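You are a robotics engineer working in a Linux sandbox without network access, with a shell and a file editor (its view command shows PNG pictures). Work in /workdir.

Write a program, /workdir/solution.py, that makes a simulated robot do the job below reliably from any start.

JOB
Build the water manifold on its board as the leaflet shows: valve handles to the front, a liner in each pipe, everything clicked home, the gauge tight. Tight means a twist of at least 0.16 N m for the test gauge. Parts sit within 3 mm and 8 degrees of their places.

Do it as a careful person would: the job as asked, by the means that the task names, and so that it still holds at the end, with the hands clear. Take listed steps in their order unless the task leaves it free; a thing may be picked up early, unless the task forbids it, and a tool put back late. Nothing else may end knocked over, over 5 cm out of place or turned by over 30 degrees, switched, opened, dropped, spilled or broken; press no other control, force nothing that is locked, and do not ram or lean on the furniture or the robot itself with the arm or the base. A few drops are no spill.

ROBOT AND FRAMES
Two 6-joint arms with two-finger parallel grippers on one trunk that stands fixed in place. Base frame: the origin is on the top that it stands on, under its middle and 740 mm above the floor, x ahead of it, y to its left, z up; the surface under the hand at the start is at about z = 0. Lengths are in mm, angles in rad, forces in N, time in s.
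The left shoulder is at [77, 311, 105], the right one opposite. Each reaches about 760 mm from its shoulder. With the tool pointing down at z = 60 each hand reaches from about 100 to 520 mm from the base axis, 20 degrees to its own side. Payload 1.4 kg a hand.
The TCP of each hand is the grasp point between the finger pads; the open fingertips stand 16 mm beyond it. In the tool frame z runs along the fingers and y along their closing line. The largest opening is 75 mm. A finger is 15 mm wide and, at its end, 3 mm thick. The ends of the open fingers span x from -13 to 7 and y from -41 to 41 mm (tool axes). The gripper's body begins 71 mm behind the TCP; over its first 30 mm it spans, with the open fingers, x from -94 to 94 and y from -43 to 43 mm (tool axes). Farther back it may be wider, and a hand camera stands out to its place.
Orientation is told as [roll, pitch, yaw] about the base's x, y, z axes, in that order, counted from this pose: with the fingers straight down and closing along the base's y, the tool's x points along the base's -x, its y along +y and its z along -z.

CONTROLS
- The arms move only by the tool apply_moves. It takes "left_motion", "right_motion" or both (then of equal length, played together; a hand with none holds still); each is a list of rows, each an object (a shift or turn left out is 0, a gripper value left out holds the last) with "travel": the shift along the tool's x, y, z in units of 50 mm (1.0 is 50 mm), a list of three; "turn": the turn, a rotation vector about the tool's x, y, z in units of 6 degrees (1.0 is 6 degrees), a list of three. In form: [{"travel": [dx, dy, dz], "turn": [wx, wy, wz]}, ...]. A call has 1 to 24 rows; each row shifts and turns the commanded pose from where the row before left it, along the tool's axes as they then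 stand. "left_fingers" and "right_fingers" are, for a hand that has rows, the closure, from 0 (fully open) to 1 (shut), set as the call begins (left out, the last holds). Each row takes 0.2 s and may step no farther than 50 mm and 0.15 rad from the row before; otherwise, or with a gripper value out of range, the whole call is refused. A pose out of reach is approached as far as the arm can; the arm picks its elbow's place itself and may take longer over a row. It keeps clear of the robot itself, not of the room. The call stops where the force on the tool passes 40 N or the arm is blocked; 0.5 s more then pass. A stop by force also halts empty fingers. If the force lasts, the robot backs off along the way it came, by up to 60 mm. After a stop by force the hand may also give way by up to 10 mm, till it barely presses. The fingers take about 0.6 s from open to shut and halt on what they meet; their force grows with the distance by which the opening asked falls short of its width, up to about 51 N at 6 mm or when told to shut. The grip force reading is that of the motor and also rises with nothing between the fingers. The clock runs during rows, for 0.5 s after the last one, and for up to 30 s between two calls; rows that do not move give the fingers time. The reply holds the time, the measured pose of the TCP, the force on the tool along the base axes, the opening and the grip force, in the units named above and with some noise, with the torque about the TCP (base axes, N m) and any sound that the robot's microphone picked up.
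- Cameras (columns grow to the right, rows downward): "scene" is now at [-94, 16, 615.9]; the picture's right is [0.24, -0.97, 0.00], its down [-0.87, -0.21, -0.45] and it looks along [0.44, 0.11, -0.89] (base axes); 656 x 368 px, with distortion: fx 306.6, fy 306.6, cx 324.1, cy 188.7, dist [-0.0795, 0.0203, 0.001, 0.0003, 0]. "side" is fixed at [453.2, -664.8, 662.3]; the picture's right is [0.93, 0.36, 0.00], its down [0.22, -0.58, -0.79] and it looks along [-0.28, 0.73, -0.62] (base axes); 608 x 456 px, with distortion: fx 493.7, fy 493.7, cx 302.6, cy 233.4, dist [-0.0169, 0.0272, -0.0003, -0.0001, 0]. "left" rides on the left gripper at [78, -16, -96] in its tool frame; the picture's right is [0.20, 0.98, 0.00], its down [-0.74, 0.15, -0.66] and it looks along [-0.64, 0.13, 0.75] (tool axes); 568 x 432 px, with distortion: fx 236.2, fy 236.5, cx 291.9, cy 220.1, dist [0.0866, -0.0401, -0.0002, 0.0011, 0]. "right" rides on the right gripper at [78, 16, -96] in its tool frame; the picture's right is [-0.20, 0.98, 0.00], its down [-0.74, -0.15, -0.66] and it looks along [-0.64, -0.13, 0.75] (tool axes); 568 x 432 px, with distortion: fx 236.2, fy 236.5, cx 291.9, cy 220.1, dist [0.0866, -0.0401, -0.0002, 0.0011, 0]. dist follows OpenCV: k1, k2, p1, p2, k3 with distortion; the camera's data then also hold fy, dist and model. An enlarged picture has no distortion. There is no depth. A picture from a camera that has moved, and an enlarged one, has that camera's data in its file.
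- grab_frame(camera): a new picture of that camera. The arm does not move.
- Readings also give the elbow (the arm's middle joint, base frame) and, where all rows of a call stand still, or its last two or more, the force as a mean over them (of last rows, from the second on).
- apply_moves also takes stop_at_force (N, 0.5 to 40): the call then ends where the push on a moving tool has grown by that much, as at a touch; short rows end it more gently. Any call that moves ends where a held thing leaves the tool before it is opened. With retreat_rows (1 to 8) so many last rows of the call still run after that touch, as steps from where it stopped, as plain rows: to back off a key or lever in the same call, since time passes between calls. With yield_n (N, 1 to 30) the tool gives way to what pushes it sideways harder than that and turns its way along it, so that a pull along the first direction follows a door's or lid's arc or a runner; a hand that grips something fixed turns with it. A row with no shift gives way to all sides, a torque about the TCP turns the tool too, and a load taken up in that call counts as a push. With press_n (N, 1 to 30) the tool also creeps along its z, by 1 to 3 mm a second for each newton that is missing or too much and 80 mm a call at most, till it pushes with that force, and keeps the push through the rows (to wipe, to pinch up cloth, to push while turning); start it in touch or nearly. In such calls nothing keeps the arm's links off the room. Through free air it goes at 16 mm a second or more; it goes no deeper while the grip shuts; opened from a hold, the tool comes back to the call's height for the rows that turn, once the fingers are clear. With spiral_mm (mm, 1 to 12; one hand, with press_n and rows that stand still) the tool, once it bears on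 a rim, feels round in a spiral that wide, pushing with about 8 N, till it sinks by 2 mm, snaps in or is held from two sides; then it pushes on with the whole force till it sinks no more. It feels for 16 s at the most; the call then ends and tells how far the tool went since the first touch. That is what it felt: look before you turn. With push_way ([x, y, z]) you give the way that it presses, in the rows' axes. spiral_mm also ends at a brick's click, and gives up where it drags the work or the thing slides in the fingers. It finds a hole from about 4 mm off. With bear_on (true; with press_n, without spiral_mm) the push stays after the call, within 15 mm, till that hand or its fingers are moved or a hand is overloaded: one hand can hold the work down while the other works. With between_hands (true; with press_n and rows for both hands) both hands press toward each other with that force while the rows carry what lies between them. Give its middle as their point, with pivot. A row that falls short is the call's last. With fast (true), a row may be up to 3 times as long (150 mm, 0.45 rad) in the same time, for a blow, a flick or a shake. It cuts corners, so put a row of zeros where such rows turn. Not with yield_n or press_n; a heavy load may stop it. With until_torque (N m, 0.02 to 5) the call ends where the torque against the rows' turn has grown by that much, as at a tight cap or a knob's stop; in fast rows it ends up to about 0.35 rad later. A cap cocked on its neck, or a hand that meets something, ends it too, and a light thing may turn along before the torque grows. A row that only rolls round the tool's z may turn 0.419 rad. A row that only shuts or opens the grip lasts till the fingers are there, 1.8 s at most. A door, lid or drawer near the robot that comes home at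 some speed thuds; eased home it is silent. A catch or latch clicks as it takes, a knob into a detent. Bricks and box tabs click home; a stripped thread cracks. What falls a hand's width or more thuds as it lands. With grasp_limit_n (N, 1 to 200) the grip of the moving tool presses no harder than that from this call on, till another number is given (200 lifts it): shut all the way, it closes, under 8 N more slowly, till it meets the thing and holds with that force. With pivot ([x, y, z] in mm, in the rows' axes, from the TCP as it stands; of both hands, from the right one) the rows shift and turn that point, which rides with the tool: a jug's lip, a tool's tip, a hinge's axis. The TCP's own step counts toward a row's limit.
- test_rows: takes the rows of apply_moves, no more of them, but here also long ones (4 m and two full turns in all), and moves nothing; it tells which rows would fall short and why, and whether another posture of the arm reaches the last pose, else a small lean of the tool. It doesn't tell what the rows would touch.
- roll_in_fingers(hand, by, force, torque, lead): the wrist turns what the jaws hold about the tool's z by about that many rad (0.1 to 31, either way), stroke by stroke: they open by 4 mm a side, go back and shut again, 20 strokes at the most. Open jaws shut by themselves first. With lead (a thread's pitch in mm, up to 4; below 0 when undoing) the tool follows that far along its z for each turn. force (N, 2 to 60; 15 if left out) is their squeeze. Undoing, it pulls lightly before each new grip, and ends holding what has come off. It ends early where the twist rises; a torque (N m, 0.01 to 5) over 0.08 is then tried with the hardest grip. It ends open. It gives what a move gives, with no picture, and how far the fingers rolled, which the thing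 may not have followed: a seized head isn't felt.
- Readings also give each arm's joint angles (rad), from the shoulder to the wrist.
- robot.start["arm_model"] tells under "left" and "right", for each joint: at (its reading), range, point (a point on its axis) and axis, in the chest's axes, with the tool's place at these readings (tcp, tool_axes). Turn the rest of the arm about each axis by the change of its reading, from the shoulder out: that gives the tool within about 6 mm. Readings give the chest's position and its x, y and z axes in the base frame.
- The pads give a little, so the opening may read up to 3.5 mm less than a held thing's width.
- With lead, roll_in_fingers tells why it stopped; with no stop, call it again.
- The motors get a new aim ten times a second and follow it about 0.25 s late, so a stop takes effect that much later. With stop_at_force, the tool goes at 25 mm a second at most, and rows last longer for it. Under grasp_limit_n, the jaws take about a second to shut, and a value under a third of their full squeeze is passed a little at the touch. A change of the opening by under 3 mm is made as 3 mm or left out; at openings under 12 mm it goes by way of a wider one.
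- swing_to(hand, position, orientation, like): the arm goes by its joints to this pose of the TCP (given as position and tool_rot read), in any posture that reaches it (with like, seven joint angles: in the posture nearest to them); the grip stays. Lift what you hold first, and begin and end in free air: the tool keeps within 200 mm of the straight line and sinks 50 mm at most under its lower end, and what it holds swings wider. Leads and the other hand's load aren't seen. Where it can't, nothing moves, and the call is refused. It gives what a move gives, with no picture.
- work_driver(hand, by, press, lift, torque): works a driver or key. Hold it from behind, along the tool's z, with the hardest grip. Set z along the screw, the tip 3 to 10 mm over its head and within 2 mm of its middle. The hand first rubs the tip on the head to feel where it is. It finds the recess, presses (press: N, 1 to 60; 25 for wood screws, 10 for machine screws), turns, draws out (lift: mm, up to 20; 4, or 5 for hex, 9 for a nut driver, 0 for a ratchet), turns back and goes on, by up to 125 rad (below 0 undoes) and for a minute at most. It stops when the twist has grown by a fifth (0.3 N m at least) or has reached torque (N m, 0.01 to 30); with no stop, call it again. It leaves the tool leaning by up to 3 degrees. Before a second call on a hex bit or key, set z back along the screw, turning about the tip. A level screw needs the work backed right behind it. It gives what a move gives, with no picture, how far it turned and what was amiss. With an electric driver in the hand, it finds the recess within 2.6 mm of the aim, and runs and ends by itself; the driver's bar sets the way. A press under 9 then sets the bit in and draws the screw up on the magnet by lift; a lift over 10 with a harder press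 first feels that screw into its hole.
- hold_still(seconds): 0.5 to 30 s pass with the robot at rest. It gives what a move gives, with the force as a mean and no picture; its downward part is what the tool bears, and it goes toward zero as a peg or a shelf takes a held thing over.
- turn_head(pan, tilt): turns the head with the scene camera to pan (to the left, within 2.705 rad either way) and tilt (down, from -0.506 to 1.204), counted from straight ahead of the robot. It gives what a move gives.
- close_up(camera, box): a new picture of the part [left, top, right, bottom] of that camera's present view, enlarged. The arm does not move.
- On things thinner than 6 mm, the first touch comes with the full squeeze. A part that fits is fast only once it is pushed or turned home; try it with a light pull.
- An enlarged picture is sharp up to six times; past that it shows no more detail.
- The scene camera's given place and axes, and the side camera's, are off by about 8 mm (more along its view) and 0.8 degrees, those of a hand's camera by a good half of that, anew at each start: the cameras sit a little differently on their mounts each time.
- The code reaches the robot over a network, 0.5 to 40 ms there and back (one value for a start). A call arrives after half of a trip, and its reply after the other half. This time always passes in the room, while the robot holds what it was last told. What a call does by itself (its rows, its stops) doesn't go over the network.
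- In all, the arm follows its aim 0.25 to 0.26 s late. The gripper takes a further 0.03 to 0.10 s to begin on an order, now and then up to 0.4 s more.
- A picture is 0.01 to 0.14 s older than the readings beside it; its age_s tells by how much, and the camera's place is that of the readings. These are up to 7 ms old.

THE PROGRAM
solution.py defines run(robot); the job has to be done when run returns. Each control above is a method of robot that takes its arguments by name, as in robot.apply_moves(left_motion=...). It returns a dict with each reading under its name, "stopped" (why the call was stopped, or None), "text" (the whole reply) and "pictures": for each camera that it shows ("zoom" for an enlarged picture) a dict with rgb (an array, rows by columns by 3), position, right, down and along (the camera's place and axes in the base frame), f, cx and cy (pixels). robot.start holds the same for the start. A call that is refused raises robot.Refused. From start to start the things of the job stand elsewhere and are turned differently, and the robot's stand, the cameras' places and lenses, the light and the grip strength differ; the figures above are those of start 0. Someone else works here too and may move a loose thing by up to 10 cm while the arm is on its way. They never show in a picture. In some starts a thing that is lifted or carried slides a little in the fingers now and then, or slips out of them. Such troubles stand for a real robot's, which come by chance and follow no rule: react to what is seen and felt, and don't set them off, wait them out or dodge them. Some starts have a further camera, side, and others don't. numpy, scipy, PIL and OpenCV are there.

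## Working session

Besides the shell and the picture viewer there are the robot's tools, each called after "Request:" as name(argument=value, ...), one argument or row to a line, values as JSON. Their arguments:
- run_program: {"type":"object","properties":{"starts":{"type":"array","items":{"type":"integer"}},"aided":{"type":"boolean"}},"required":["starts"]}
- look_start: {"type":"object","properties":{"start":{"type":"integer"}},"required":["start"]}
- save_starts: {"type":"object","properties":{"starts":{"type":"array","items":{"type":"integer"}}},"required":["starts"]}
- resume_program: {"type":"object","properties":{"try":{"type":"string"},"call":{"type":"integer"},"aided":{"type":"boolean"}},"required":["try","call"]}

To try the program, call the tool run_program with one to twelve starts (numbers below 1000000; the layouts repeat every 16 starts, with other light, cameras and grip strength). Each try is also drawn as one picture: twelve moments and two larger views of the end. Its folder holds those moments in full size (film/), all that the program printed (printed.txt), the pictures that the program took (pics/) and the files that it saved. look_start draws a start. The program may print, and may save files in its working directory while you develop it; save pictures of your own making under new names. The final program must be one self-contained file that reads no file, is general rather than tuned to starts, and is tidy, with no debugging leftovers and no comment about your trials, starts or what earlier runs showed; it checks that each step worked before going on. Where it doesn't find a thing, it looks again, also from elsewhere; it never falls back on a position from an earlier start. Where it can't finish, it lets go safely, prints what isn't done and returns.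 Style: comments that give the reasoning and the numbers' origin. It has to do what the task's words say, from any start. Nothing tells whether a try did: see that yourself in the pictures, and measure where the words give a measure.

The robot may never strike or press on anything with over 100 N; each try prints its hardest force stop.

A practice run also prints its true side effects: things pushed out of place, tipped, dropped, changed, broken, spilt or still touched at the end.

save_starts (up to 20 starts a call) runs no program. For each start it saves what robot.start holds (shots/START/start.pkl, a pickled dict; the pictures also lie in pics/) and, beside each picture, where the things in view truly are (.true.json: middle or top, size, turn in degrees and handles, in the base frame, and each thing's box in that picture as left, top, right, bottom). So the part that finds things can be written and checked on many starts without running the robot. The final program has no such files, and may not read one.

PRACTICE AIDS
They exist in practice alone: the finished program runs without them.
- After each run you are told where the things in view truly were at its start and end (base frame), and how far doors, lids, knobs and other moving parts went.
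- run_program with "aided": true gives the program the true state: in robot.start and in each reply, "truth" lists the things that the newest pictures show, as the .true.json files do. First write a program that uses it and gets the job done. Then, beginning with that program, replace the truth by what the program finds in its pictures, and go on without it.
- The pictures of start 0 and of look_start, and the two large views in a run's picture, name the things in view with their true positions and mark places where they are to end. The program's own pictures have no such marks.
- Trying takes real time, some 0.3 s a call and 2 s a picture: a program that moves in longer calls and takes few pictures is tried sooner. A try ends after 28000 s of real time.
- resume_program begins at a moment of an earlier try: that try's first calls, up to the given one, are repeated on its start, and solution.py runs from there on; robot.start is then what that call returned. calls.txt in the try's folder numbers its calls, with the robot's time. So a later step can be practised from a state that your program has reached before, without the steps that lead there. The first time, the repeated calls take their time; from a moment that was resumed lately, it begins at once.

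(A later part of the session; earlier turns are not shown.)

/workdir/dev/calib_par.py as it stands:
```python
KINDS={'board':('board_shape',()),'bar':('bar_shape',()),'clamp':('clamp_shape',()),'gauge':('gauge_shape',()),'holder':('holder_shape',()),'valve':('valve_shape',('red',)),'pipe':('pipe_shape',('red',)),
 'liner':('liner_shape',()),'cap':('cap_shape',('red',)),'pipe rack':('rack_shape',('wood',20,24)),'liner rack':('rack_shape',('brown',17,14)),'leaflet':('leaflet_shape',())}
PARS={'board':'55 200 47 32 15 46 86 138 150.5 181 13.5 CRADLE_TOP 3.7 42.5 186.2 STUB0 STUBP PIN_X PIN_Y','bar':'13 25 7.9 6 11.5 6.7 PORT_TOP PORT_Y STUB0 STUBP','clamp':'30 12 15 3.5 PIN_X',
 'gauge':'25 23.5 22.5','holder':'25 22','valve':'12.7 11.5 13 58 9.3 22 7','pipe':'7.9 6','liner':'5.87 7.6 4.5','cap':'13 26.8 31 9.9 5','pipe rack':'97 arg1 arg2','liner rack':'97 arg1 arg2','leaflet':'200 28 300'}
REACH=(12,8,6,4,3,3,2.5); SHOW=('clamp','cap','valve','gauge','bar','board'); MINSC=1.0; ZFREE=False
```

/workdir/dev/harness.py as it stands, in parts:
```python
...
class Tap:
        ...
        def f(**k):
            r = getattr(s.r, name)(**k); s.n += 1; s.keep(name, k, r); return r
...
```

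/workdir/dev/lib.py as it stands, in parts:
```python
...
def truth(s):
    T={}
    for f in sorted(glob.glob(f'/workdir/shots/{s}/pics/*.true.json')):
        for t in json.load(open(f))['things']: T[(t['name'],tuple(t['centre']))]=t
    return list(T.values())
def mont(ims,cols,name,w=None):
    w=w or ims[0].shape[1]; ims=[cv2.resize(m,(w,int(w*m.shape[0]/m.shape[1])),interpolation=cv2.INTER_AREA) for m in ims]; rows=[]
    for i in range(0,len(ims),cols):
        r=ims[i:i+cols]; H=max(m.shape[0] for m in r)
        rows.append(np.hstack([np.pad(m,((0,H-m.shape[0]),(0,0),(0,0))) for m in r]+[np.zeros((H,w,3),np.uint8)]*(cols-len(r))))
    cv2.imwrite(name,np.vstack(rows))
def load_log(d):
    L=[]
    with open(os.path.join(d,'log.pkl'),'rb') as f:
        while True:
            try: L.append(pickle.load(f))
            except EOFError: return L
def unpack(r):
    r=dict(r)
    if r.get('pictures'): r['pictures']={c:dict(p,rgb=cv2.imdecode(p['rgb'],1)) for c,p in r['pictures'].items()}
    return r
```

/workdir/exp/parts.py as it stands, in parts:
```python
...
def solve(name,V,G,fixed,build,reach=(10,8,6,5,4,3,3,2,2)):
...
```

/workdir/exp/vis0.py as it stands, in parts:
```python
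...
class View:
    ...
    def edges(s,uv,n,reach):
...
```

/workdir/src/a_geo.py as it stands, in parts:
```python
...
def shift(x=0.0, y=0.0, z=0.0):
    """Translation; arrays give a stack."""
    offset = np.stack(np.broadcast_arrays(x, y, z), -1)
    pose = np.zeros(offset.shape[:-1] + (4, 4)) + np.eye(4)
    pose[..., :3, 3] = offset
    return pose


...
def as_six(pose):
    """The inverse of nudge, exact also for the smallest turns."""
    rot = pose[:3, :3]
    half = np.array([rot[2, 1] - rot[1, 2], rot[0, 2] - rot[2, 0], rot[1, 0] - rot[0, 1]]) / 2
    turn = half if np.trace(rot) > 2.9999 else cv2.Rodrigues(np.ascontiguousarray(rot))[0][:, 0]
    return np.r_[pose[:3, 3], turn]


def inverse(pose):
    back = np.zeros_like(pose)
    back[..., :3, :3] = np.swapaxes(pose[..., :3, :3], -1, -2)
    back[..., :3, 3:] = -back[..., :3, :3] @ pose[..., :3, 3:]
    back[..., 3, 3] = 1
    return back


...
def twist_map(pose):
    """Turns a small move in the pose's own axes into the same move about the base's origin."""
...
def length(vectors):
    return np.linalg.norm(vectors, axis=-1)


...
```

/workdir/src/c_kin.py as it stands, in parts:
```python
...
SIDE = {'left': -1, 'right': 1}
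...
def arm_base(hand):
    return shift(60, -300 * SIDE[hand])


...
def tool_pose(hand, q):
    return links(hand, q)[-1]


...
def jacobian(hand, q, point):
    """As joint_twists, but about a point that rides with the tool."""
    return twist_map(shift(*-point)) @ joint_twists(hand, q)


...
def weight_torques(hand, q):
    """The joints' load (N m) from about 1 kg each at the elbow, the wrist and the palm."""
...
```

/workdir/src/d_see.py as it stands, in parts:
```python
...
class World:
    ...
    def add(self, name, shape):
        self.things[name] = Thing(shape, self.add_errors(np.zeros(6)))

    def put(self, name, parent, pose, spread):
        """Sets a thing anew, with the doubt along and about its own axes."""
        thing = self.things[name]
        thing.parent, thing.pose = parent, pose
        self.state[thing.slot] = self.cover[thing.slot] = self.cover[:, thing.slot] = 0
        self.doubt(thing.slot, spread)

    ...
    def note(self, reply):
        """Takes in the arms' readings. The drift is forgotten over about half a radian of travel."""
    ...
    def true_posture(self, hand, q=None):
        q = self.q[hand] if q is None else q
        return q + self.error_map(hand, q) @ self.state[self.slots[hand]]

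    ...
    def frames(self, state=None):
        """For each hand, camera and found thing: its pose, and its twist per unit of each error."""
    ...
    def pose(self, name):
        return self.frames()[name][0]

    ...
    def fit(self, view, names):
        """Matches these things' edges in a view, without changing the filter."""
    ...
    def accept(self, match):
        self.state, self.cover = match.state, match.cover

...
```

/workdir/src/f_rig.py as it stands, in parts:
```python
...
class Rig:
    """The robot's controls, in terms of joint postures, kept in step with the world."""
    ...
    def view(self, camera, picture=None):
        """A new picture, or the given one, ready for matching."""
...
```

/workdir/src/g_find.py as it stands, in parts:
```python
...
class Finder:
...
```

View /workdir/start0/pics/000_scene.png

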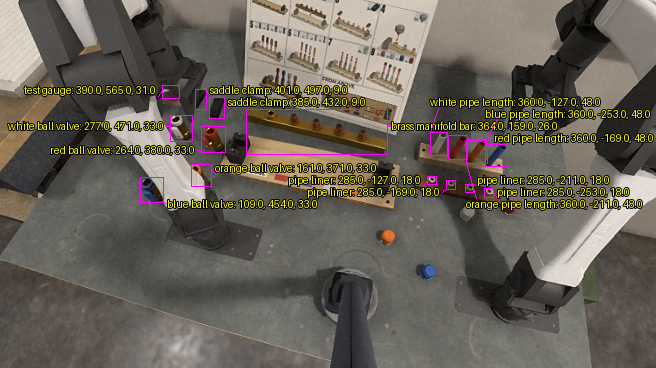

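View /workdir/start0/pics/000_side.png

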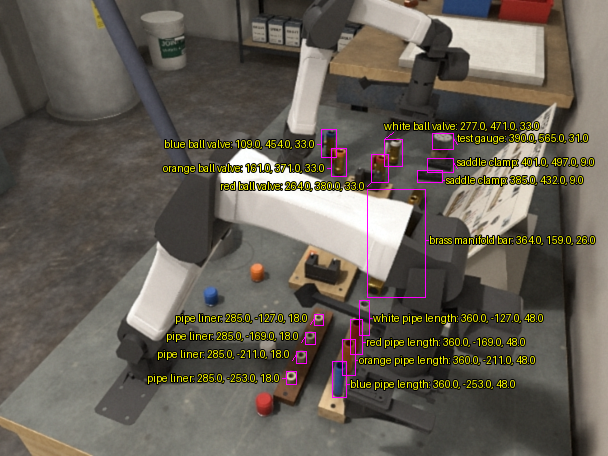

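```bash
cd /workdir; ls runs runs/008_start0 runs/008_start0/pics runs/005* view | head -150; cat dev/t4.py dev/t5.py dev/snap.py dev/calib.py; nproc; free -g
```

```text
runs:
002_start0
003_start0
004_start0
005_start0
006_start0
007_start0
008_start0
008_start10
008_start14
008_start2

runs/005_start0:
calls.txt
film
film.png
left0.png
left1.png
left2.png
left3.png
left4.png
left5.png
left6.png
left7.png
log.pkl
out.txt
pics
pics.pkl
printed.txt
right0.png
right1.png
right2.png
right3.png
right4.png
right5.png
right6.png
s.png
s0.png
s1.png
s2.png
shut0.png
shut40.png
solution.py

runs/008_start0:
calls.txt
film
film.png
log.pkl
out.txt
pics
printed.txt
solution.py

runs/008_start0/pics:
000_left.json
000_left.png
000_right.json
000_right.png
000_scene.json
000_scene.png
000_side.json
000_side.png
007_scene.json
007_scene.png
009_scene.json
009_scene.png
010_zoom.json
010_zoom.png
011_zoom.json
011_zoom.png
012_zoom.json
012_zoom.png
013_zoom.json
013_zoom.png
014_zoom.json
014_zoom.png
015_zoom.json
015_zoom.png
017_scene.json
017_scene.png
019_scene.json
019_scene.png

view:
a.png
b.png
ba_left0.png
ba_left1.png
ba_left2.png
ba_left5.png
ba_left6.png
ba_left7.png
ba_right0.png
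ba_right1.png
ba_right5.png
ba_right6.png
ba_s0.png
ba_s1.png
ba_s2.png
ba_shut0.png
c.png
f1.png
f12.png
f3.png
f4.png
f5.png
m.png
m0.png
m1.png
m2.png
p_bar0.png
p_bar1.png
p_bar2.png
p_cap0.png
p_cap1.png
p_clamp0.png
p_clamp1.png
p_gauge0.png
p_gauge1.png
p_liner0.png
p_liner1.png
p_pipe0.png
p_pipe1.png
p_valve0.png
p_valve1.png
p_valve2.png
sc
exec(open('/workdir/dev/lib.py').read()); exec(open('/workdir/dev/snap.py').read())
_V=View
class View(_V):
    def __init__(s,c,p,t): _V.__init__(s,c,p,t); s.table=t; s.raw=p['rgb']
class Fake:
    def __init__(s,L): s.start=unpack(L[0][2])
World.DRIFT=np.array([.01,.01,.01,.025,.025,.025])
L=load_log('runs/008_start0'); rig=Rig(Fake(L)); w=rig.world; F=Finder(rig)
for h in SIDE: w.accept(w.fit(rig.view(h,rig.robot.start['pictures'][h]),[f'{h} finger {i}' for i in(-1,1)]))
w.put('board','table',shift(255,145),(.3,.3,0,0,0,.001))
st,cv=w.state.copy(),w.cover.copy(); ims=[]
for d in ('005','006'):
    for k,(pic,r) in pickle.load(open(f'runs/{d}_start0/pics.pkl','rb')).items():
        if k[0] in 'sfg' or '_' in k: continue
        w.state,w.cover=st.copy(),cv.copy()
        w.note(r); h=min(SIDE,key=lambda h:length(w.pose(h+' camera')[:3,3]-pic['position']))
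        v=rig.view(h,pic); m=w.fit(v,['board'])
        if m.state is None or m.shown['board']<.2: continue
        w.accept(m); print(k,h,'%.2f %.2f'%(m.shown['board'],m.edges['board']),w.q[h].round(2),((w.true_posture(h)-w.q[h])*1e3).round(0),weight_torques(h,w.q[h]).round(1)[1:],w.spread(h,'board',w.pose(h)[:3,3])[:3].round(1))
        ims.append(draw(v,pic['rgb'],m.samples,m.hit)); snap(w,v,v.raw,['board'],0)
mont(ims[:12],3,'view/m.png',640); pickle.dump(SNAPS,open('dev/snaps2.pkl','wb'))
exec(open('/workdir/dev/lib.py').read())
S=pickle.load(open('dev/snaps2.pkl','rb')); CK,TK=pickle.load(open('dev/calib_out.pkl','rb'))
t=list(TK.values())[0]; fix=t[1]@inverse(t[1]@nudge(t[2]))
D={'left':[],'right':[]}
for s in S:
    h=s['cam']; q=np.array(s['camkey'][2]); c=CK[s['camkey']]; C=fix@c[1]@nudge(c[2]); T=C@inverse(s['C'])@s['poses'][h]; R=tool_pose(h,q)
    e=np.r_[T[:3,3]-R[:3,3],as_six(T@inverse(R))[3:]]; D[h].append((q,e))
    print(h,R[:3,3].round(0),q.round(2),'base',e[:3].round(1),(e[3:]*1e3).round(0),'tool',(R[:3,:3].T@e[:3]).round(1),(R[:3,:3].T@e[3:]*1e3).round(0))
Wt=np.array([1,1,1,200,200,200.])
def feats(h,q,kind):
    R=tool_pose(h,q); p=R[:3,3]; J=jacobian(h,q,p); M=twist_map(shift(*-p))
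    return {'off':J*.03,'flex':J*weight_torques(h,q)*[0,.003,.005,.015,.015,.015],'gain':J*(q-[0,0,1.5,0,1.57,0])*.02,'base':M@twist_map(arm_base(h))*[8,8,8,.02,.02,.02],'tool':M@twist_map(R)*[5,5,5,.03,.03,.03],
      'rot':np.eye(6)*[5,5,5,.03,.03,.03],'sin':np.hstack([J*np.sin(q),J*np.cos(q)])*.02}[kind]
import itertools
for h in D:
  for ks in (['off'],['base'],['tool'],['rot'],['off','flex'],['off','base'],['off','tool'],['base','tool'],['off','gain'],['off','base','tool'],['off','flex','base'],['off','flex','tool'],['off','flex','gain'],['off','flex','base','tool']):
    d=[x for i,x in enumerate(D[h]) if not(h=='right' and i==2)]
    A=np.vstack([np.hstack([feats(h,q,k) for k in ks])*Wt[:,None] for q,e in d]); y=np.concatenate([e*Wt for q,e in d])
    x=np.linalg.solve(A.T@A/.5+np.eye(A.shape[1]),A.T@y/.5); r=(y-A@x).reshape(-1,6)
    print(h,ks,r.std(0).round(1),round(length(x),1),x.round(1) if len(ks)==2 and 'off' in ks else '')
# snapshots of accepted fits, for model calibration
SNAPS=[]
def snap(w,view,rgb,names,tag):
    fr=w.frames(); cam=view.camera
    SNAPS.append(dict(cam=cam,rgb=cv2.imencode('.png',rgb)[1],focal=view.focal,centre=view.centre,bend=view.bend,table=view.table,
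      camkey=(tag,cam,tuple(w.q[cam].round(4)) if cam in SIDE else tuple(w.head[:3,2].round(2))),C=fr[cam+' camera'][0],
      things={n:(fr[n][0],(tag,n,w.things[n].parent,w.things[n].pose.tobytes(),tuple(w.q[w.things[n].parent].round(4)) if w.things[n].parent in SIDE else 0),w.things[n].parent) for n in names},
      poses={n:fr[n][0] for n in fr}, q={h:w.true_posture(h) for h in SIDE}))
# calib.py snaps.pkl... : bundle adjustment of the literals in the shape functions
exec(open('/workdir/dev/lib.py').read())
import re,scipy.sparse as sp,scipy.sparse.linalg as spl
from scipy.spatial import cKDTree
exec(open('/workdir/dev/calib_par.py').read())
SRC=open('/workdir/src/b_models.py').read()
def build(kind,vals):
    fn,args=KINDS[kind]; src=SRC; a=src.index('def '+fn); b=src.index('\n\n\n',a); body=src[a:b]; head=src[:src.index('def board_shape')]
    ns=dict(globals()); exec(head,ns); args=list(args)
    lit={k:v for (kk,k),v in vals.items() if kk==kind}
    for k,v in lit.items():
        if k[0].isalpha():
            if k.startswith('arg'): args[int(k[3:])]=v
            elif k=='STUB0': ns['STUB_Y']={c:y+v for c,y in ns['STUB_Y'].items()}
            elif k=='STUBP': ns['STUB_Y']={c:y-i*v for i,(c,y) in enumerate(ns['STUB_Y'].items())}
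            else: ns[k]=v
    def sub(m): return repr(float(lit[m.group(0)])) if m.group(0) in lit else m.group(0)
    body='\n'.join(l if re.search(r'Shape\(|patch|paint|range|def |"""|#',l) else re.sub(r'(?<![\w.])\d+\.?\d*(?![\w.])',sub,l) for l in body.split('\n'))
    exec(body,ns); return ns[fn](*args)
def kindof(n): return n if n in KINDS else n.split()[-1]
def init(kind,k):
    if k.startswith('arg'): return float(KINDS[kind][1][int(k[3:])])
    return 0.0 if k in('STUB0','STUBP') else float(globals()[k]) if k[0].isalpha() else float(k)
PAR=[(kind,k) for kind in PARS for k in PARS[kind].split()]; v0=np.array([init(*p) for p in PAR]); val=v0.copy()
S=[s for f in sys.argv[1:] if f.endswith('.pkl') for s in pickle.load(open(f,'rb'))]
W=World(); FING={n:t.shape for n,t in W.things.items()}
for s in S:
    v=View(s['cam'],dict(rgb=cv2.imdecode(s['rgb'],1),f=s['focal'][0],fy=s['focal'][1],cx=s['centre'][0],cy=s['centre'][1],dist=s['bend']),s['table']); v.tone=None; s['v']=v
CK={}; TK={}
for s in S:
    CK.setdefault(s['camkey'],[len(CK),s['C'],np.zeros(6)])
    for n,(T,key,par) in s['things'].items(): TK.setdefault(key,[len(TK),T,np.zeros(6),par])
nP,nC=len(PAR),len(CK); N=nP+6*nC+6*len(TK)
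sig=np.r_[np.full(nP,3.),np.tile([4,4,4,.015,.015,.015],nC),np.concatenate([[3,3,.03,3e-4,3e-4,.06] if t[3]=='table' else [3,3,2 if t[3] in SIDE or ZFREE else .1,.03,.03,.06] for t in TK.values()])]
def full(sh,eye):
    so,sh.solids=sh.solids,[]; e=sh.seen_from(eye)[0]; sh.solids=so; return e
for it,reach in enumerate(REACH):
    vals=dict(zip(PAR,val)); SH={k:build(k,vals) for k in KINDS}
    DS={}
    for i,p in enumerate(PAR):
        for d in(1e-3,-1e-3):
            sh=build(p[0],{**vals,p:vals[p]+d})
            if len(sh.edges)==len(SH[p[0]].edges) and len(sh.flanks)==len(SH[p[0]].flanks): DS[i]=(sh,d); break
    H=np.eye(N); x=np.r_[val-v0,np.concatenate([c[2] for c in CK.values()]),np.concatenate([t[2] for t in TK.values()])]/sig; g=-x.copy(); ST={}
    for s in S:
        v=s['v']; ci,C0,cx=CK[s['camkey']]; C=C0@nudge(cx); Ci=inverse(C)
        TT={n:TK[k][1]@nudge(TK[k][2]) for n,(T,k,_) in s['things'].items()}
        scr=[(n,SH[kindof(n)],TT.get(n,T),-.15) for n,T in s['poses'].items() if kindof(n) in SH]+[(n,FING[n],C@inverse(s['C'])@s['poses'][n] if n.startswith(s['cam']) else s['poses'][n],1) for n in FING]
        for h in SIDE: ps=links(h,s['q'][h]); scr+=[(h,sh,ps[l],3) for j,(l,sh) in enumerate(W.body[h]) if j!=5]
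        s['dr']=[]
        for n,T in TT.items():
            kind=kindof(n); eye=(inverse(T)@C)[:3,3]
            if not v.shows(carry(Ci@T,SH[kind].corners())).any() and kind not in('board','bar'): continue
            e=SH[kind].seen_from(eye)[0]; e=e[v.shows(carry(Ci@T,e[:,:3]))]
            for m,sh,P,gr in scr:
                if m!=n and len(e): e=e[~sh.hides((inverse(P)@C)[:3,3],carry(inverse(P)@T,e[:,:3]),gr)]
            if len(e)<5: continue
            X=carry(Ci@T,e[:,:3]); u=v.pixels(X); D=np.stack([(v.pixels(X+.01*a)-u)/.01 for a in np.eye(3)],-1); Rr=(Ci@T)[:3,:3]
            al=(D@(e[:,3:6]@Rr.T)[...,None])[...,0]; sc=v.focal[0]/length(X); nn=unit(al)[:,::-1]*[-1,1]; gc=np.einsum('ni,nij->nj',nn,D); gt=gc@Rr
            noise=np.hypot(.35,.12*sc); off,st=v.edges_across(u,nn,reach*max(1,noise.mean()))
            tr=np.minimum(st/12,1)/(1+(off/(.7*reach*noise[:,None]))**2)**2; pk=np.arange(len(u)),tr.argmax(1); grp=e[:,6].astype(int)
            wt=tr[pk]/noise**2/np.sqrt(np.maximum(1,np.bincount(grp)[grp]/2))*(length(al)>.15*sc); r=off[pk]
            idx=[i for i in DS if PAR[i][0]==kind]; F0=full(SH[kind],eye); j=cKDTree(F0[:,:3]).query(e[:,:3])[1]; JP=[]
            for i in idx:
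                F1=full(DS[i][0],eye); JP.append(((F1[j,:3]-F0[j,:3])*gt).sum(1)/DS[i][1] if len(F1)==len(F0) else 0*r)
            ti=TK[s['things'][n][1]][0]; cols=np.r_[idx,nP+6*ci+np.arange(6),nP+6*nC+6*ti+np.arange(6)].astype(int)
            J=np.c_[np.array(JP).T.reshape(len(r),-1),-gc,-np.cross(X,gc),gt,np.cross(e[:,:3],gt)]*sig[cols]
            H[np.ix_(cols,cols)]+=J.T@(J*wt[:,None]); g[cols]+=J.T@(wt*r)
            hit=(st[pk]>0)&(abs(r)<2.2*noise); s['dr'].append((u,hit))
            if sc.mean()>MINSC:
                for q in np.unique(grp): a=ST.setdefault((kind,q),[0,0,e[grp==q,:3].mean(0)]); a[0]+=hit[grp==q].sum(); a[1]+=(grp==q).sum()
    dx=np.linalg.solve(H,g)*sig; val=val+dx[:nP]
    for c in CK.values(): c[2]=c[2]+dx[nP+6*c[0]:][:6]
    for t in TK.values(): t[2]=t[2]+dx[nP+6*nC+6*t[0]:][:6]
sd=np.sqrt(np.diag(np.linalg.inv(H)))[:nP]*3
for kind in PARS:
    print(kind,'hit %.2f'%(sum(a[0] for k,a in ST.items() if k[0]==kind)/max(1,sum(a[1] for k,a in ST.items() if k[0]==kind))),' '.join('%s->%.2f(%.2f)'%(p[1],val[i],sd[i]) for i,p in enumerate(PAR) if p[0]==kind))
    if kind in SHOW: print('    ',' '.join('%d:%.1f'%(k[1],a[0]/a[1]) for k,a in sorted(ST.items()) if k[0]==kind))
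pickle.dump([(s['rgb'],s['dr'],s['cam']) for s in S],open('/workdir/dev/calib_draw.pkl','wb'))
pickle.dump((CK,TK),open('/workdir/dev/calib_out.pkl','wb'))
2
               total        used        free      shared  buff/cache   available
Mem:               3           0           3           0           0           3
Swap:              0           0           0
```

```bash
cd /workdir; python3 -c "
exec(open('dev/lib.py').read())
ims=[cv2.imread(f'view/p_{n}.png') for n in 'bar0 bar1 cap0 cap1 clamp0 clamp1 gauge0 gauge1 liner0 liner1 pipe0 valve0 valve1 valve2'.split()]
print([m.shape for m in ims])
mont(ims[:12],4,'view/m.png',450)
"; ls runs/002_start0 runs/003_start0 runs/004_start0 | head -80
```

```text
[(434, 568, 3), (434, 568, 3), (434, 568, 3), (434, 568, 3), (434, 568, 3), (434, 568, 3), (434, 568, 3), (434, 568, 3), (434, 568, 3), (434, 568, 3), (434, 568, 3), (434, 568, 3), (434, 568, 3), (434, 568, 3)]
runs/002_start0:
calls.txt
film
film.png
pics
printed.txt
solution.py

runs/003_start0:
calls.txt
film
film.png
log.pkl
pics
printed.txt
solution.py

runs/004_start0:
a.png
a_0.png
a_1.png
a_2.png
b.png
b_0.png
c.png
c_0.png
c_1.png
calls.txt
d.png
d_0.png
d_1.png
d_2.png
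e.png
e_0.png
f.png
f_0.png
f_1.png
film
film.png
g.png
g_0.png
g_1.png
h.png
h_0.png
log.pkl
pics
printed.txt
solution.py
```

View /workdir/view/m.png

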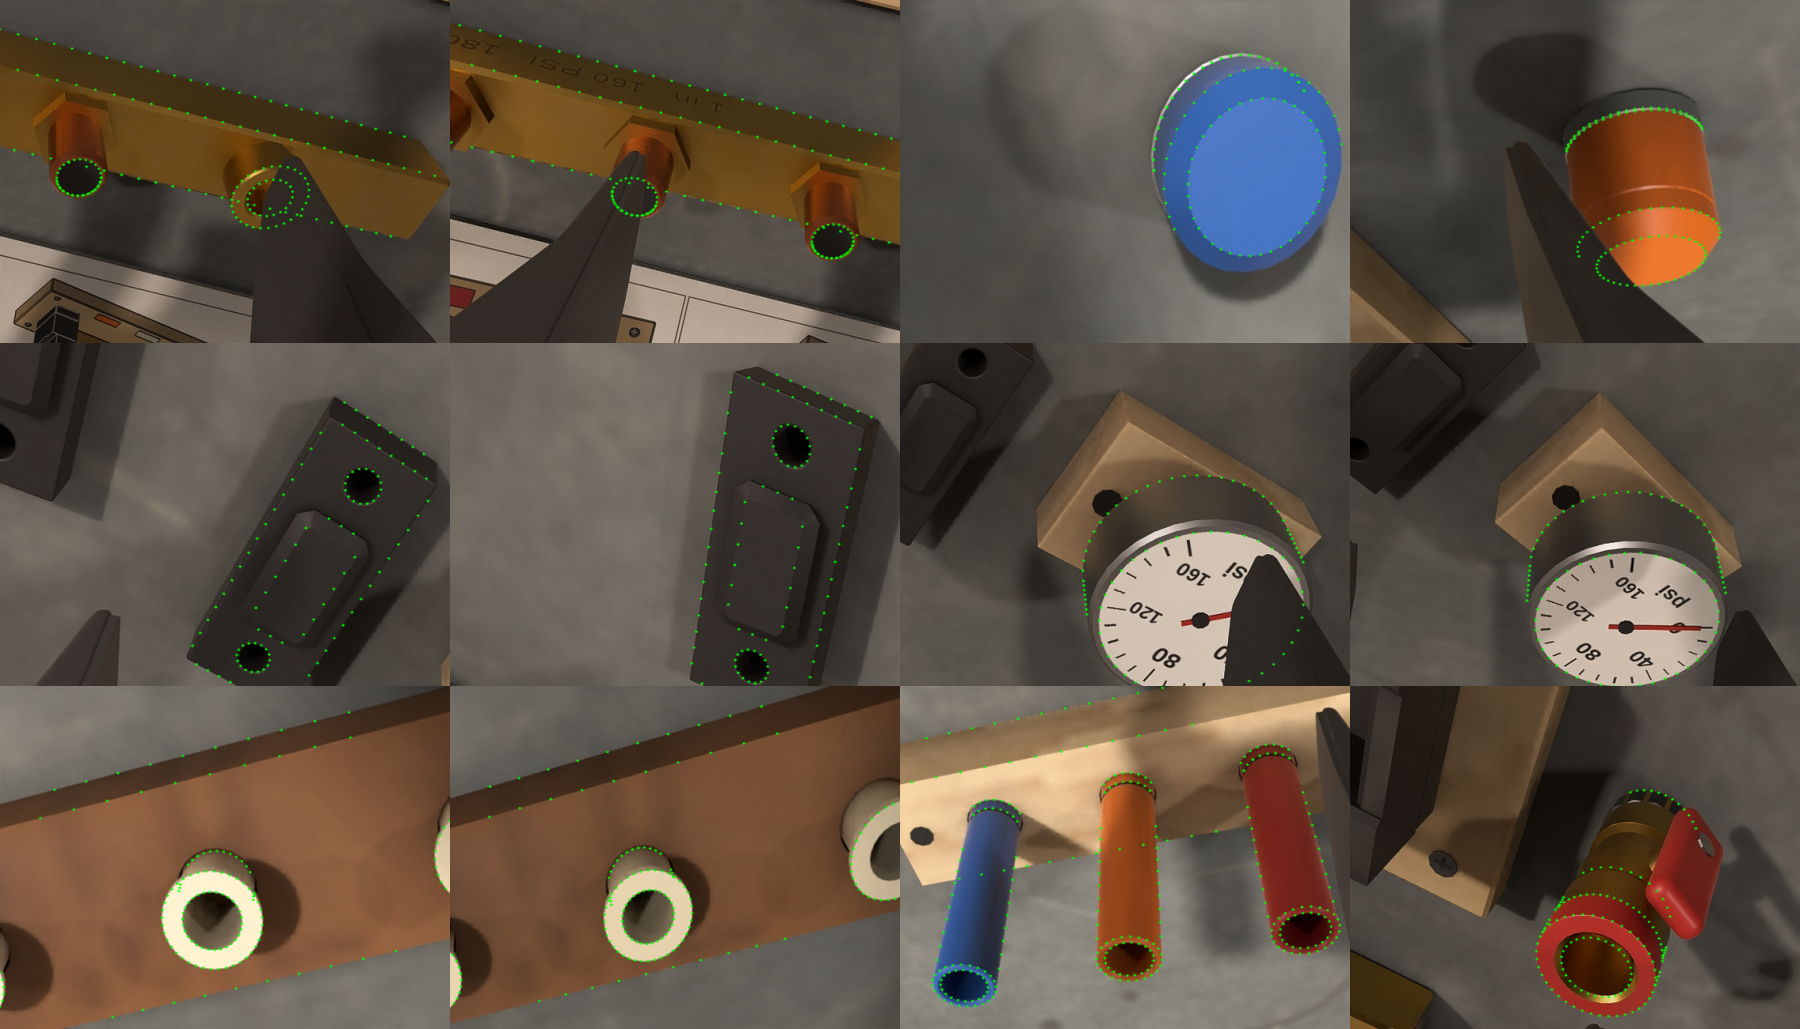

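```bash
cd /workdir; export OMP_NUM_THREADS=1; cat > dev/t6.py <<'EOF'
exec(open('/workdir/dev/lib.py').read())
class Fake:
    def __init__(s,L): s.start=unpack(L[0][2])
World.DRIFT=np.array([.02,.02,.02,.04,.04,.04])
L=load_log('runs/008_start0'); rig=Rig(Fake(L)); w=rig.world; F=Finder(rig)
for h in SIDE: w.accept(w.fit(rig.view(h,rig.robot.start['pictures'][h]),[f'{h} finger {i}' for i in(-1,1)])); print(h,w.state[w.slots[h+' camera']],np.sqrt(np.diag(w.cover))[w.slots[h+' camera']])
w.put('board','table',shift(255,145),(.01,.01,0,0,0,.00001))
for h in SIDE: s=w.slots[h+' camera']; w.cover[s]=0; w.cover[:,s]=0
st,cv=w.state.copy(),w.cover.copy(); D={'left':[],'right':[]}
for d in ('005','006'):
    for k,(pic,r) in pickle.load(open(f'runs/{d}_start0/pics.pkl','rb')).items():
        if k[0] in 'sfg' or '_' in k: continue
        w.state,w.cover=st.copy(),cv.copy()
        w.note(r); h=min(SIDE,key=lambda h:length(w.pose(h+' camera')[:3,3]-pic['position']))
        v=rig.view(h,pic); m=w.fit(v,['board'])
        if m.state is None or m.shown['board']<.2 or m.edges['board']<.5: continue
        w.accept(m); T,mv=w.frames()[h]; R=tool_pose(h,w.q[h]); M=twist_map(shift(*-R[:3,3]))@mv; C=M@w.cover@M.T
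        e=np.r_[T[:3,3]-R[:3,3],as_six(T@inverse(R))[3:]]; D[h].append((w.q[h],e,C))
        print(k,h,'%.2f %.2f'%(m.shown['board'],m.edges['board']),R[:3,3].round(0),w.q[h].round(2),e[:3].round(1),((w.true_posture(h)-w.q[h])*1e3).round(0))
pickle.dump(D,open('dev/armerr.pkl','wb'))
EOF
python3 dev/t6.py
cat > dev/t7.py <<'EOF'
exec(open('/workdir/dev/lib.py').read())
from scipy.linalg import block_diag
from scipy.optimize import minimize
D=pickle.load(open('dev/armerr.pkl','rb'))
def feats(h,q):
    R=tool_pose(h,q); p=R[:3,3]; J=jacobian(h,q,p); M=twist_map(shift(*-p)); b=M@twist_map(arm_base(h)); t=M@twist_map(R); wt=weight_torques(h,q)
    return dict(off=J*.03,flex=J*wt*[0,.003,.005,.015,.015,.015],gain=J*(q-[0,0,1.5,0,1.57,0])*.02,bpos=b[:,:3]*5,brot=b[:,3:]*.01,tpos=t[:,:3]*3,trot=t[:,3:]*.01,sin=np.hstack([J*np.sin(q),J*np.cos(q)])*.02,sin2=np.hstack([J*np.sin(2*q),J*np.cos(2*q)])*.01),J
F={h:[feats(h,q) for q,e,C in D[h]] for h in D}; K=list(F['left'][0][0])
def nll(x,ks):
    s=np.exp(x); tot=0
    for h in D:
        A=np.vstack([np.hstack([f[k]*s[2+i] for i,k in enumerate(ks)]) for f,J in F[h]]); y=np.concatenate([e for q,e,C in D[h]])
        S=A@A.T+block_diag(*[C*4+J@np.diag(np.r_[[s[0]]*3,[s[1]]*3]**2*1e-6)@J.T for (q,e,C),(f,J) in zip(D[h],F[h])])
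        tot+=.5*(y@np.linalg.solve(S,y)+np.linalg.slogdet(S)[1])
    return tot
for ks in (['off'],['off','flex'],['off','gain'],['off','sin'],['off','sin2'],['off','bpos','brot'],['off','tpos','trot'],['off','bpos','brot','tpos','trot'],['off','flex','bpos','brot','tpos','trot'],K):
    r=minimize(nll,np.r_[1.5,1.5,np.zeros(len(ks))],args=(ks,),method='L-BFGS-B',bounds=[(-4,4)]*(2+len(ks))); print(round(r.fun,1),ks,np.exp(r.x).round(2))
EOF
python3 dev/t7.py
```

```text
left [-1.852 -0.547 -2.349 -0.001  0.001 -0.004] [0.677 0.388 0.201 0.003 0.005 0.002]
right [ 3.847 -3.225 -2.196  0.     0.007 -0.009] [0.65  0.394 0.232 0.003 0.004 0.002]
left0 left 0.51 0.81 [271. 280. 122.] [ 0.08 -0.07  1.9   1.3   1.57  0.08] [-0.3  1.6 -2.9] [ -8.  58. -32.  39.   5.  25.]
left1 left 0.79 0.66 [270. 191. 120.] [0.43 0.02 1.82 1.3  1.57 0.26] [ 1.4  8.1 -3.6] [-26.  48. -25.  39.  13.   6.]
left2 left 0.48 0.72 [270.  64. 120.] [0.83 0.17 1.64 1.16 1.62 0.3 ] [ 2.6 14.8 -7.2] [-32.  33.  -8.  47.  12.  -4.]
left3 left 0.24 0.77 [261. 191. 199.] [ 0.6  -0.66  2.12  0.93  1.75  0.17] [ -3.2   6.9 -15.7] [-0. 22. 23. 25. 29. 24.]
left5 left 0.54 0.82 [259. 128. 121.] [ 0.87 -0.17  2.01  1.1   2.06  1.16] [ 4.9 14.9 -9.5] [-41.  21.  19.   2.  15. -27.]
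left6 left 0.64 0.67 [249. 260. 100.] [ 0.14 -0.39  2.22  1.14  1.27 -1.05] [-3.2  4.1 -8.6] [-17.  64. -10.  22.   3.  10.]
left7 left 0.42 0.69 [249. 239.  99.] [ 0.12 -0.2   2.11  1.23  1.57  0.99] [ 0.9  3.4 -5.6] [-15.  55. -17.  19.   5.  11.]
right0 right 0.37 0.82 [271. -32. 121.] [0.81 0.37 1.39 1.37 1.58 0.81] [ 3.7 -5.1 -5.2] [-24.  16.   3.   9.  -7.  27.]
right1 right 0.70 0.76 [269.  57. 121.] [1.02 0.59 1.05 1.35 1.65 0.5 ] [ 1.4 -6.3 -6.3] [-12.   2.  22.   4.   5.  35.]
right2 right 0.23 0.83 [260.  19. 199.] [ 1.14 -0.04  1.7   0.81  1.99  0.48] [  0.4 -16.4  -6.7] [-35. -40.  51.   9. -31.  12.]
right5 right 0.66 0.66 [250.   2. 103.] [ 0.99  0.17  1.72  0.91  1.44 -0.38] [-0.5 -6.4 -9.8] [-15.   3.  32. -14.  -4.  33.]
right6 right 0.28 0.62 [247. -39. 130.] [0.99 0.18 1.59 1.35 1.92 1.51] [ 1.  -5.7 -1.8] [-19.   7.  -1.  24. -12.  33.]
a left 0.38 0.67 [329. 192. 110.] [0.33 0.22 1.63 1.28 1.57 0.33] [-2.6  8.4 -0.5] [-19.   3.   2.  21.  13.  11.]
b left 0.26 0.68 [292. 344. 101.] [-0.07 -0.25  2.13  1.06  1.96  1.11] [ 0.8 -2.4 -7.3] [ 13.  68. -29.  34.   7.  40.]
e0 right 0.60 0.60 [ 168. -141.   79.] [ 1.07 -0.55  2.42  0.86  1.63 -0.18] [ 1.7 -5.8 -9.5] [-37.   8.  28. -16. -14.   9.]
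e right 0.61 0.58 [ 167. -138.   78.] [ 1.08 -0.54  2.42  0.85  1.63 -0.18] [ 1.6 -6.1 -9.6] [-39.   7.  30. -16. -15.   9.]
-72.8 ['off'] [15.61 12.1   0.64]
-72.8 ['off', 'flex'] [15.61 12.1   0.64  0.02]
-72.8 ['off', 'gain'] [15.6  12.1   0.64  0.02]
-72.8 ['off', 'sin'] [15.6  12.1   0.64  0.02]
-72.8 ['off', 'sin2'] [15.6  12.1   0.64  0.02]
-93.0 ['off', 'bpos', 'brot'] [8.2  7.81 0.9  1.48 0.02]
-72.8 ['off', 'tpos', 'trot'] [15.61 12.1   0.64  0.02  0.02]
-94.4 ['off', 'bpos', 'brot', 'tpos', 'trot'] [7.67 7.15 0.98 1.72 0.02 0.02 0.66]
-99.8 ['off', 'flex', 'bpos', 'brot', 'tpos', 'trot'] [5.45 2.47 1.   1.63 2.23 0.82 0.71 1.82]
-100.3 ['off', 'flex', 'gain', 'bpos', 'brot', 'tpos', 'trot', 'sin', 'sin2'] [5.1  1.64 0.99 1.76 0.02 2.25 0.88 0.77 1.89 0.11 0.22]
```

```bash
cd /workdir; export OMP_NUM_THREADS=1; python3 -c "
exec(open('dev/lib.py').read())
seen=set()
for t in truth(0):
    k=t['name'].split()[-1]
    if k not in seen: seen.add(k); print({a:b for a,b in t.items() if a!='box'})
"; sed -i 's/return dict(off=/c=(R@shift(78,0,-96))[:3,3]-[255,145,14]\n    return dict(scale=np.r_[c,0,0,0][:,None]*.03,off=/; s/^for ks in .*/for ks in (["off","scale"],["off","flex","scale"],["off","flex","scale","tpos","trot"],["off","flex","scale","bpos"],["off","flex","scale","bpos","tpos","trot"],K):/' dev/t7.py; python3 dev/t7.py; python3 - <<'EOF'
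import pickle
s=pickle.load(open('/workdir/shots/0/start.pkl','rb'))
print(s['arm_model']['left']); print(s['text'][:1500])
EOF
```

```text
{'name': 'brass manifold bar', 'centre': [364.0, 159.0, 26.0], 'size': [350.0, 26.0, 51.0], 'yaw': -93.0, 'tilt': 0, 'foot_top_z': [0.0, 51.0]}
{'name': 'pipe liner', 'centre': [285.0, -127.0, 18.0], 'size': [15.0, 15.0, 20.0], 'yaw': -90.0, 'tilt': 0, 'foot_top_z': [8.0, 28.0]}
{'name': 'saddle clamp', 'centre': [401.0, 497.0, 9.0], 'size': [24.0, 60.0, 18.0], 'yaw': -92.0, 'tilt': 0, 'foot_top_z': [0.0, 18.0]}
{'name': 'test gauge', 'centre': [390.0, 565.0, 31.0], 'size': [50.0, 50.0, 45.0], 'yaw': -90.0, 'tilt': 0, 'foot_top_z': [8.0, 53.0]}
{'name': 'red ball valve', 'centre': [264.0, 380.0, 33.0], 'size': [26.0, 38.0, 66.0], 'yaw': -116.0, 'tilt': 0, 'foot_top_z': [0.0, 66.0]}
{'name': 'red pipe length', 'centre': [360.0, -169.0, 48.0], 'size': [16.0, 16.0, 84.0], 'yaw': -90.0, 'tilt': 0, 'foot_top_z': [6.0, 90.0]}
-75.3 ['off', 'scale'] [14.76 10.88  0.73  0.46]
-75.3 ['off', 'flex', 'scale'] [14.76 10.88  0.73  0.02  0.46]
-75.9 ['off', 'flex', 'scale', 'tpos', 'trot'] [13.8   9.48  0.81  0.02  0.82  0.83  0.71]
-93.2 ['off', 'flex', 'scale', 'bpos'] [8.05 7.25 0.88 0.58 0.02 1.49]
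-102.2 ['off', 'flex', 'scale', 'bpos', 'tpos', 'trot'] [5.85 3.01 0.89 1.6  0.62 1.64 0.83 1.8 ]
-105.2 ['scale', 'off', 'flex', 'gain', 'bpos', 'brot', 'tpos', 'trot', 'sin', 'sin2'] [5.06 1.43 0.64 1.04 1.73 0.02 1.92 0.89 0.88 1.88 0.02 0.26]
{'at': [-0.5791, 0.12462, 0.0, 1.78687, 1.23849, 1.57708, -0.58015], 'range': [[-2.58309, 3.01942], [-1.53589, 2.05949], [0.0, 0.0], [0.03491, 3.05433], [-1.53589, 1.53589], [0.03491, 3.10669], [-2.05949, 2.05949]], 'point': [[60.0, 300.0, -40.9], [76.8, 310.9, 0.0], [76.8, 310.9, 0.0], [104.2, 328.9, 262.0], [314.2, 466.2, 236.7], [346.8, 487.5, 162.4], [313.3, 465.9, 127.4]], 'axis': [[0.0, 0.0, -1.0], [-0.5473, 0.8369, 0.0], [0.0, 0.0, 0.0], [-0.5473, 0.8369, 0.0], [-0.5473, 0.8369, 0.0], [0.8369, 0.5473, -0.0083], [0.0104, -0.0008, 0.9999]], 'slides': [False, False, False, False, False, False, False], 'tcp': [268.0, 466.1, -3.1], 'tool_axes': [[-0.9999, 0.0011, 0.0104], [0.0011, 1.0, 0.0007], [-0.0104, 0.0008, -0.9999]]}
t: 0.0
left_position: [268.0, 465.8, 101.8]
left_tool_rot: [0.0, 0.01, -0.002]
left_force: [-0.4, 0.1, 0.0]
left_wrist_torque: [0.01, -0.03, -0.01]
left_gripper_width: 75.0
left_gripper_force: 0.1
left_joint angles: [-0.579, 0.124, 0.0, 1.787, 1.239, 1.578, -0.579]
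left_elbow: [104.1, 329.1, 367.0]
right_position: [397.2, -296.6, 122.3]
right_tool_rot: [0.005, 0.024, 0.002]
right_force: [-0.6, -0.2, -0.1]
right_wrist_torque: [-0.02, 0.01, 0.01]
right_gripper_width: 75.0
right_gripper_force: 0.1
right_joint angles: [0.007, 0.452, 0.0, 1.285, 1.429, 1.566, 0.005]
right_elbow: [195.1, -299.0, 343.0]
chest position: [0.3, 0.2, 104.9]
chest axes: [[1.0, 0.0, 0.0], [0.0, 1.0, 0.0], [0.0, 0.0, 1.0]]
head pan, tilt: [0.237, 1.1]
```

```bash
cd /workdir; export OMP_NUM_THREADS=1; cat >> dev/t7.py <<'EOF'
ks=["off","flex","scale","bpos","tpos","trot"]; s=[5,3,1,1.6,.7,1.7,.9,1.8]
U=dict(off=30,flex=np.array([0,3,5,15,15,15]),scale=3,bpos=5,tpos=3,trot=10)
for h in D:
    A=np.vstack([np.hstack([f[k]*s[2+i] for i,k in enumerate(ks)]) for f,J in F[h]]); y=np.concatenate([e for q,e,C in D[h]])
    S=A@A.T+block_diag(*[C*4+J@np.diag(np.r_[[s[0]]*3,[s[1]]*3]**2*1e-6)@J.T for (q,e,C),(f,J) in zip(D[h],F[h])])
    x=A.T@np.linalg.solve(S,y); sd=np.sqrt(1-np.diag(A.T@np.linalg.solve(S,A))); n=0
    for i,k in enumerate(ks):
        m=F[h][0][0][k].shape[1]; print(h,k,(x[n:n+m]*s[2+i]*U[k]).round(1),(sd[n:n+m]*s[2+i]*U[k]).round(1)); n+=m
EOF
sed -i 's/^for ks in .*/for ks in []:/' dev/t7.py; python3 dev/t7.py
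```

```text
left off [ 0.3  3.6 -0.7 65.4 11.2 22.3] [ 4.4  8.8 24.  15.7  2.4 15.2]
left flex [  0.   -0.3  -1.3  20.1 -11.    0. ] [ 0.   1.3  4.6  6.5 14.3 24. ]
left scale [-2.2] [0.7]
left bpos [13.8  3.2 -4.7] [1.4 1.3 3.7]
left tpos [ 2.5 -1.3 -1.7] [0.9 0.9 1.6]
left trot [ 0.4 -1.9 -5.5] [ 2.6  3.6 15.1]
right off [  2.6 -22.5  -5.9  25.6 -27.5  30.1] [ 5.2  9.2 24.2 16.1  4.  15.3]
right flex [ 0.   1.   0.1 54.4  1.9  0. ] [ 0.   1.   4.7  8.2 17.7 24. ]
right scale [-1.] [0.7]
right bpos [  7.2  -4.  -10.5] [1.3 2.1 4.6]
right tpos [-2.7 -3.5 -0.7] [1.  1.1 1.9]
right trot [31.2 -7.1 17.6] [ 4.5  4.3 15.1]
```

```bash
cd /workdir; cat runs/008_start0/out.txt | cut -c1-110; head -30 runs/008_start0/calls.txt | cut -c1-150
```

```text
   21 left None [-0.    -0.01   0.001  0.002  0.001  0.001]
   44 right None [-0.001 -0.014  0.019 -0.012 -0.002 -0.002]
   56 done 145
   84 0 [-461.297  108.991  -74.776 -113.619  525.907 -151.281]
   86 2 [-462.156  109.028  -74.716 -112.019  526.314 -142.533]
   89 4 [-461.832  109.703  -74.587 -110.4    529.455 -135.108]
   91 6 [-462.937  106.477  -69.155 -115.367  526.196 -136.961]
   93 8 [-463.123  107.236  -70.386 -112.99   527.349 -130.784]
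   95 10 [-462.249  110.532  -75.06  -107.836  532.064 -125.896]
   97 12 [-462.985  110.058  -74.604 -108.185  529.588 -126.546]
  100 14 [-463.281  113.837  -79.969 -102.413  531.141 -119.488]
  102 16 [-465.559  112.056  -76.6   -106.119  527.083 -122.268]
  104 14 [-465.559  111.977  -76.084 -106.556  527.083 -122.268]
  107 12 [-465.002  114.825  -81.853 -101.356  528.294 -121.652]
  109 10 [-464.98   115.194  -81.978 -101.593  528.309 -121.634]
  111 8 [-464.743  114.545  -81.101 -103.49   526.888 -127.019]
  113 6 [-464.807  116.575  -84.991  -99.612  526.706 -126.943]
  116 4 [-464.631  115.917  -84.33  -100.82   525.556 -130.791]
  118 2 [-464.188  110.455  -74.881 -111.093  523.891 -134.734]
  120 0 [-463.834  111.344  -75.068 -111.139  525.437 -132.842]
  123 -2 [-463.503  110.943  -74.434 -112.255  525.022 -135.743]
  125 -4 [-465.339  109.178  -72.492 -115.688  517.227 -145.226]
  127 -6 [-465.388  111.19   -76.349 -111.827  517.09  -145.167]
  129 -8 [-465.079  109.12   -74.046 -113.962  516.705 -148.127]
  132 -10 [-464.843  109.096  -74.025 -113.896  516.861 -147.939]
  134 -12 [-466.281  110.042  -76.588 -113.754  509.897 -158.537]
  136 -14 [-458.271   97.289  -65.73  -119.793  495.525 -159.774]
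  138 -16 [-457.613   99.46   -77.468 -108.426  486.893 -159.304]
  141 -14 [-459.091  100.437  -79.106 -103.814  482.086 -158.814]
  143 -12 [-456.488   98.704  -74.871 -108.19   482.566 -158.413]
  145 -10 [-455.614   99.149  -74.702 -101.036  484.177 -155.88 ]
  147 -8 [-458.425   99.153  -74.922 -101.109  481.645 -156.55 ]
  149 -6 [-457.358  101.519  -70.313 -102.774  482.134 -155.511]
  152 -4 [-456.758  103.12   -73.011  -99.477  485.41  -147.919]
  154 -2 [-456.666  101.18   -68.673 -103.003  486.864 -148.654]
  156 0 [-457.859  101.556  -70.267 -100.444  485.317 -143.336]
  159 2 [-457.583   99.886  -67.173 -103.048  487.899 -136.957]
  161 4 [-456.369  102.666  -71.425  -98.133  489.828 -131.925]
  163 30 [-456.117  112.052  -84.719  -77.895  506.556  -93.001]
  167  . [-458.073  110.78   -82.403  -79.463  505.308  -94.594]
  170 0 [-456.598  109.969  -84.791  -89.627  490.529 -134.27 ]
  174  . [-456.598  109.8    -83.744  -90.506  490.529 -134.27 ]
  176 -30 [-457.874   90.295  -84.899 -118.661  466.93  -185.493]
  181  . [-455.083   90.589  -87.185 -118.278  468.188 -184.158]
  183 0 [-454.823  112.4    -87.2    -89.95   480.774 -144.714]
  189  . [-457.574  111.243  -85.871  -90.548  479.637 -146.113]
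  192 10 [-458.329  108.908  -80.838  -92.29   487.33  -128.686]
  196  . [-456.413  107.811  -78.756  -93.22   488.273 -128.729]
  199 0 [-456.607  109.361  -82.986  -90.158  485.471 -134.328]
  202  . [-456.311  107.374  -79.589  -93.522  485.79  -134.205]
  206 -10 [-455.263  107.924  -80.613  -98.557  482.493 -146.89 ]
  210  . [-455.263  107.924  -80.613  -98.557  482.493 -146.89 ]
  212 0 [-452.887  106.547  -76.83   -99.273  485.316 -141.056]
  216  . [-455.621  105.998  -77.176  -98.805  484.184 -142.437]
1 5.4 s apply_moves
2 8.7 s apply_moves
3 14.1 s apply_moves
4 18.5 s apply_moves
5 18.5 s grab_frame
6 19.7 s turn_head
7 19.7 s grab_frame
8 19.8 s close_up
9 19.8 s close_up
10 19.9 s close_up
11 20.0 s close_up
12 20.0 s close_up
13 20.1 s close_up
14 22.2 s turn_head
15 22.2 s grab_frame
16 25.8 s turn_head
17 25.9 s grab_frame
18 29.3 s apply_moves
19 30.0 s apply_moves
20 30.8 s apply_moves
21 31.5 s apply_moves
22 32.3 s apply_moves
23 33.0 s apply_moves
24 33.8 s apply_moves
25 34.5 s apply_moves
26 35.3 s apply_moves
27 36.0 s apply_moves
28 36.8 s apply_moves
29 37.5 s apply_moves
30 38.3 s apply_moves
```

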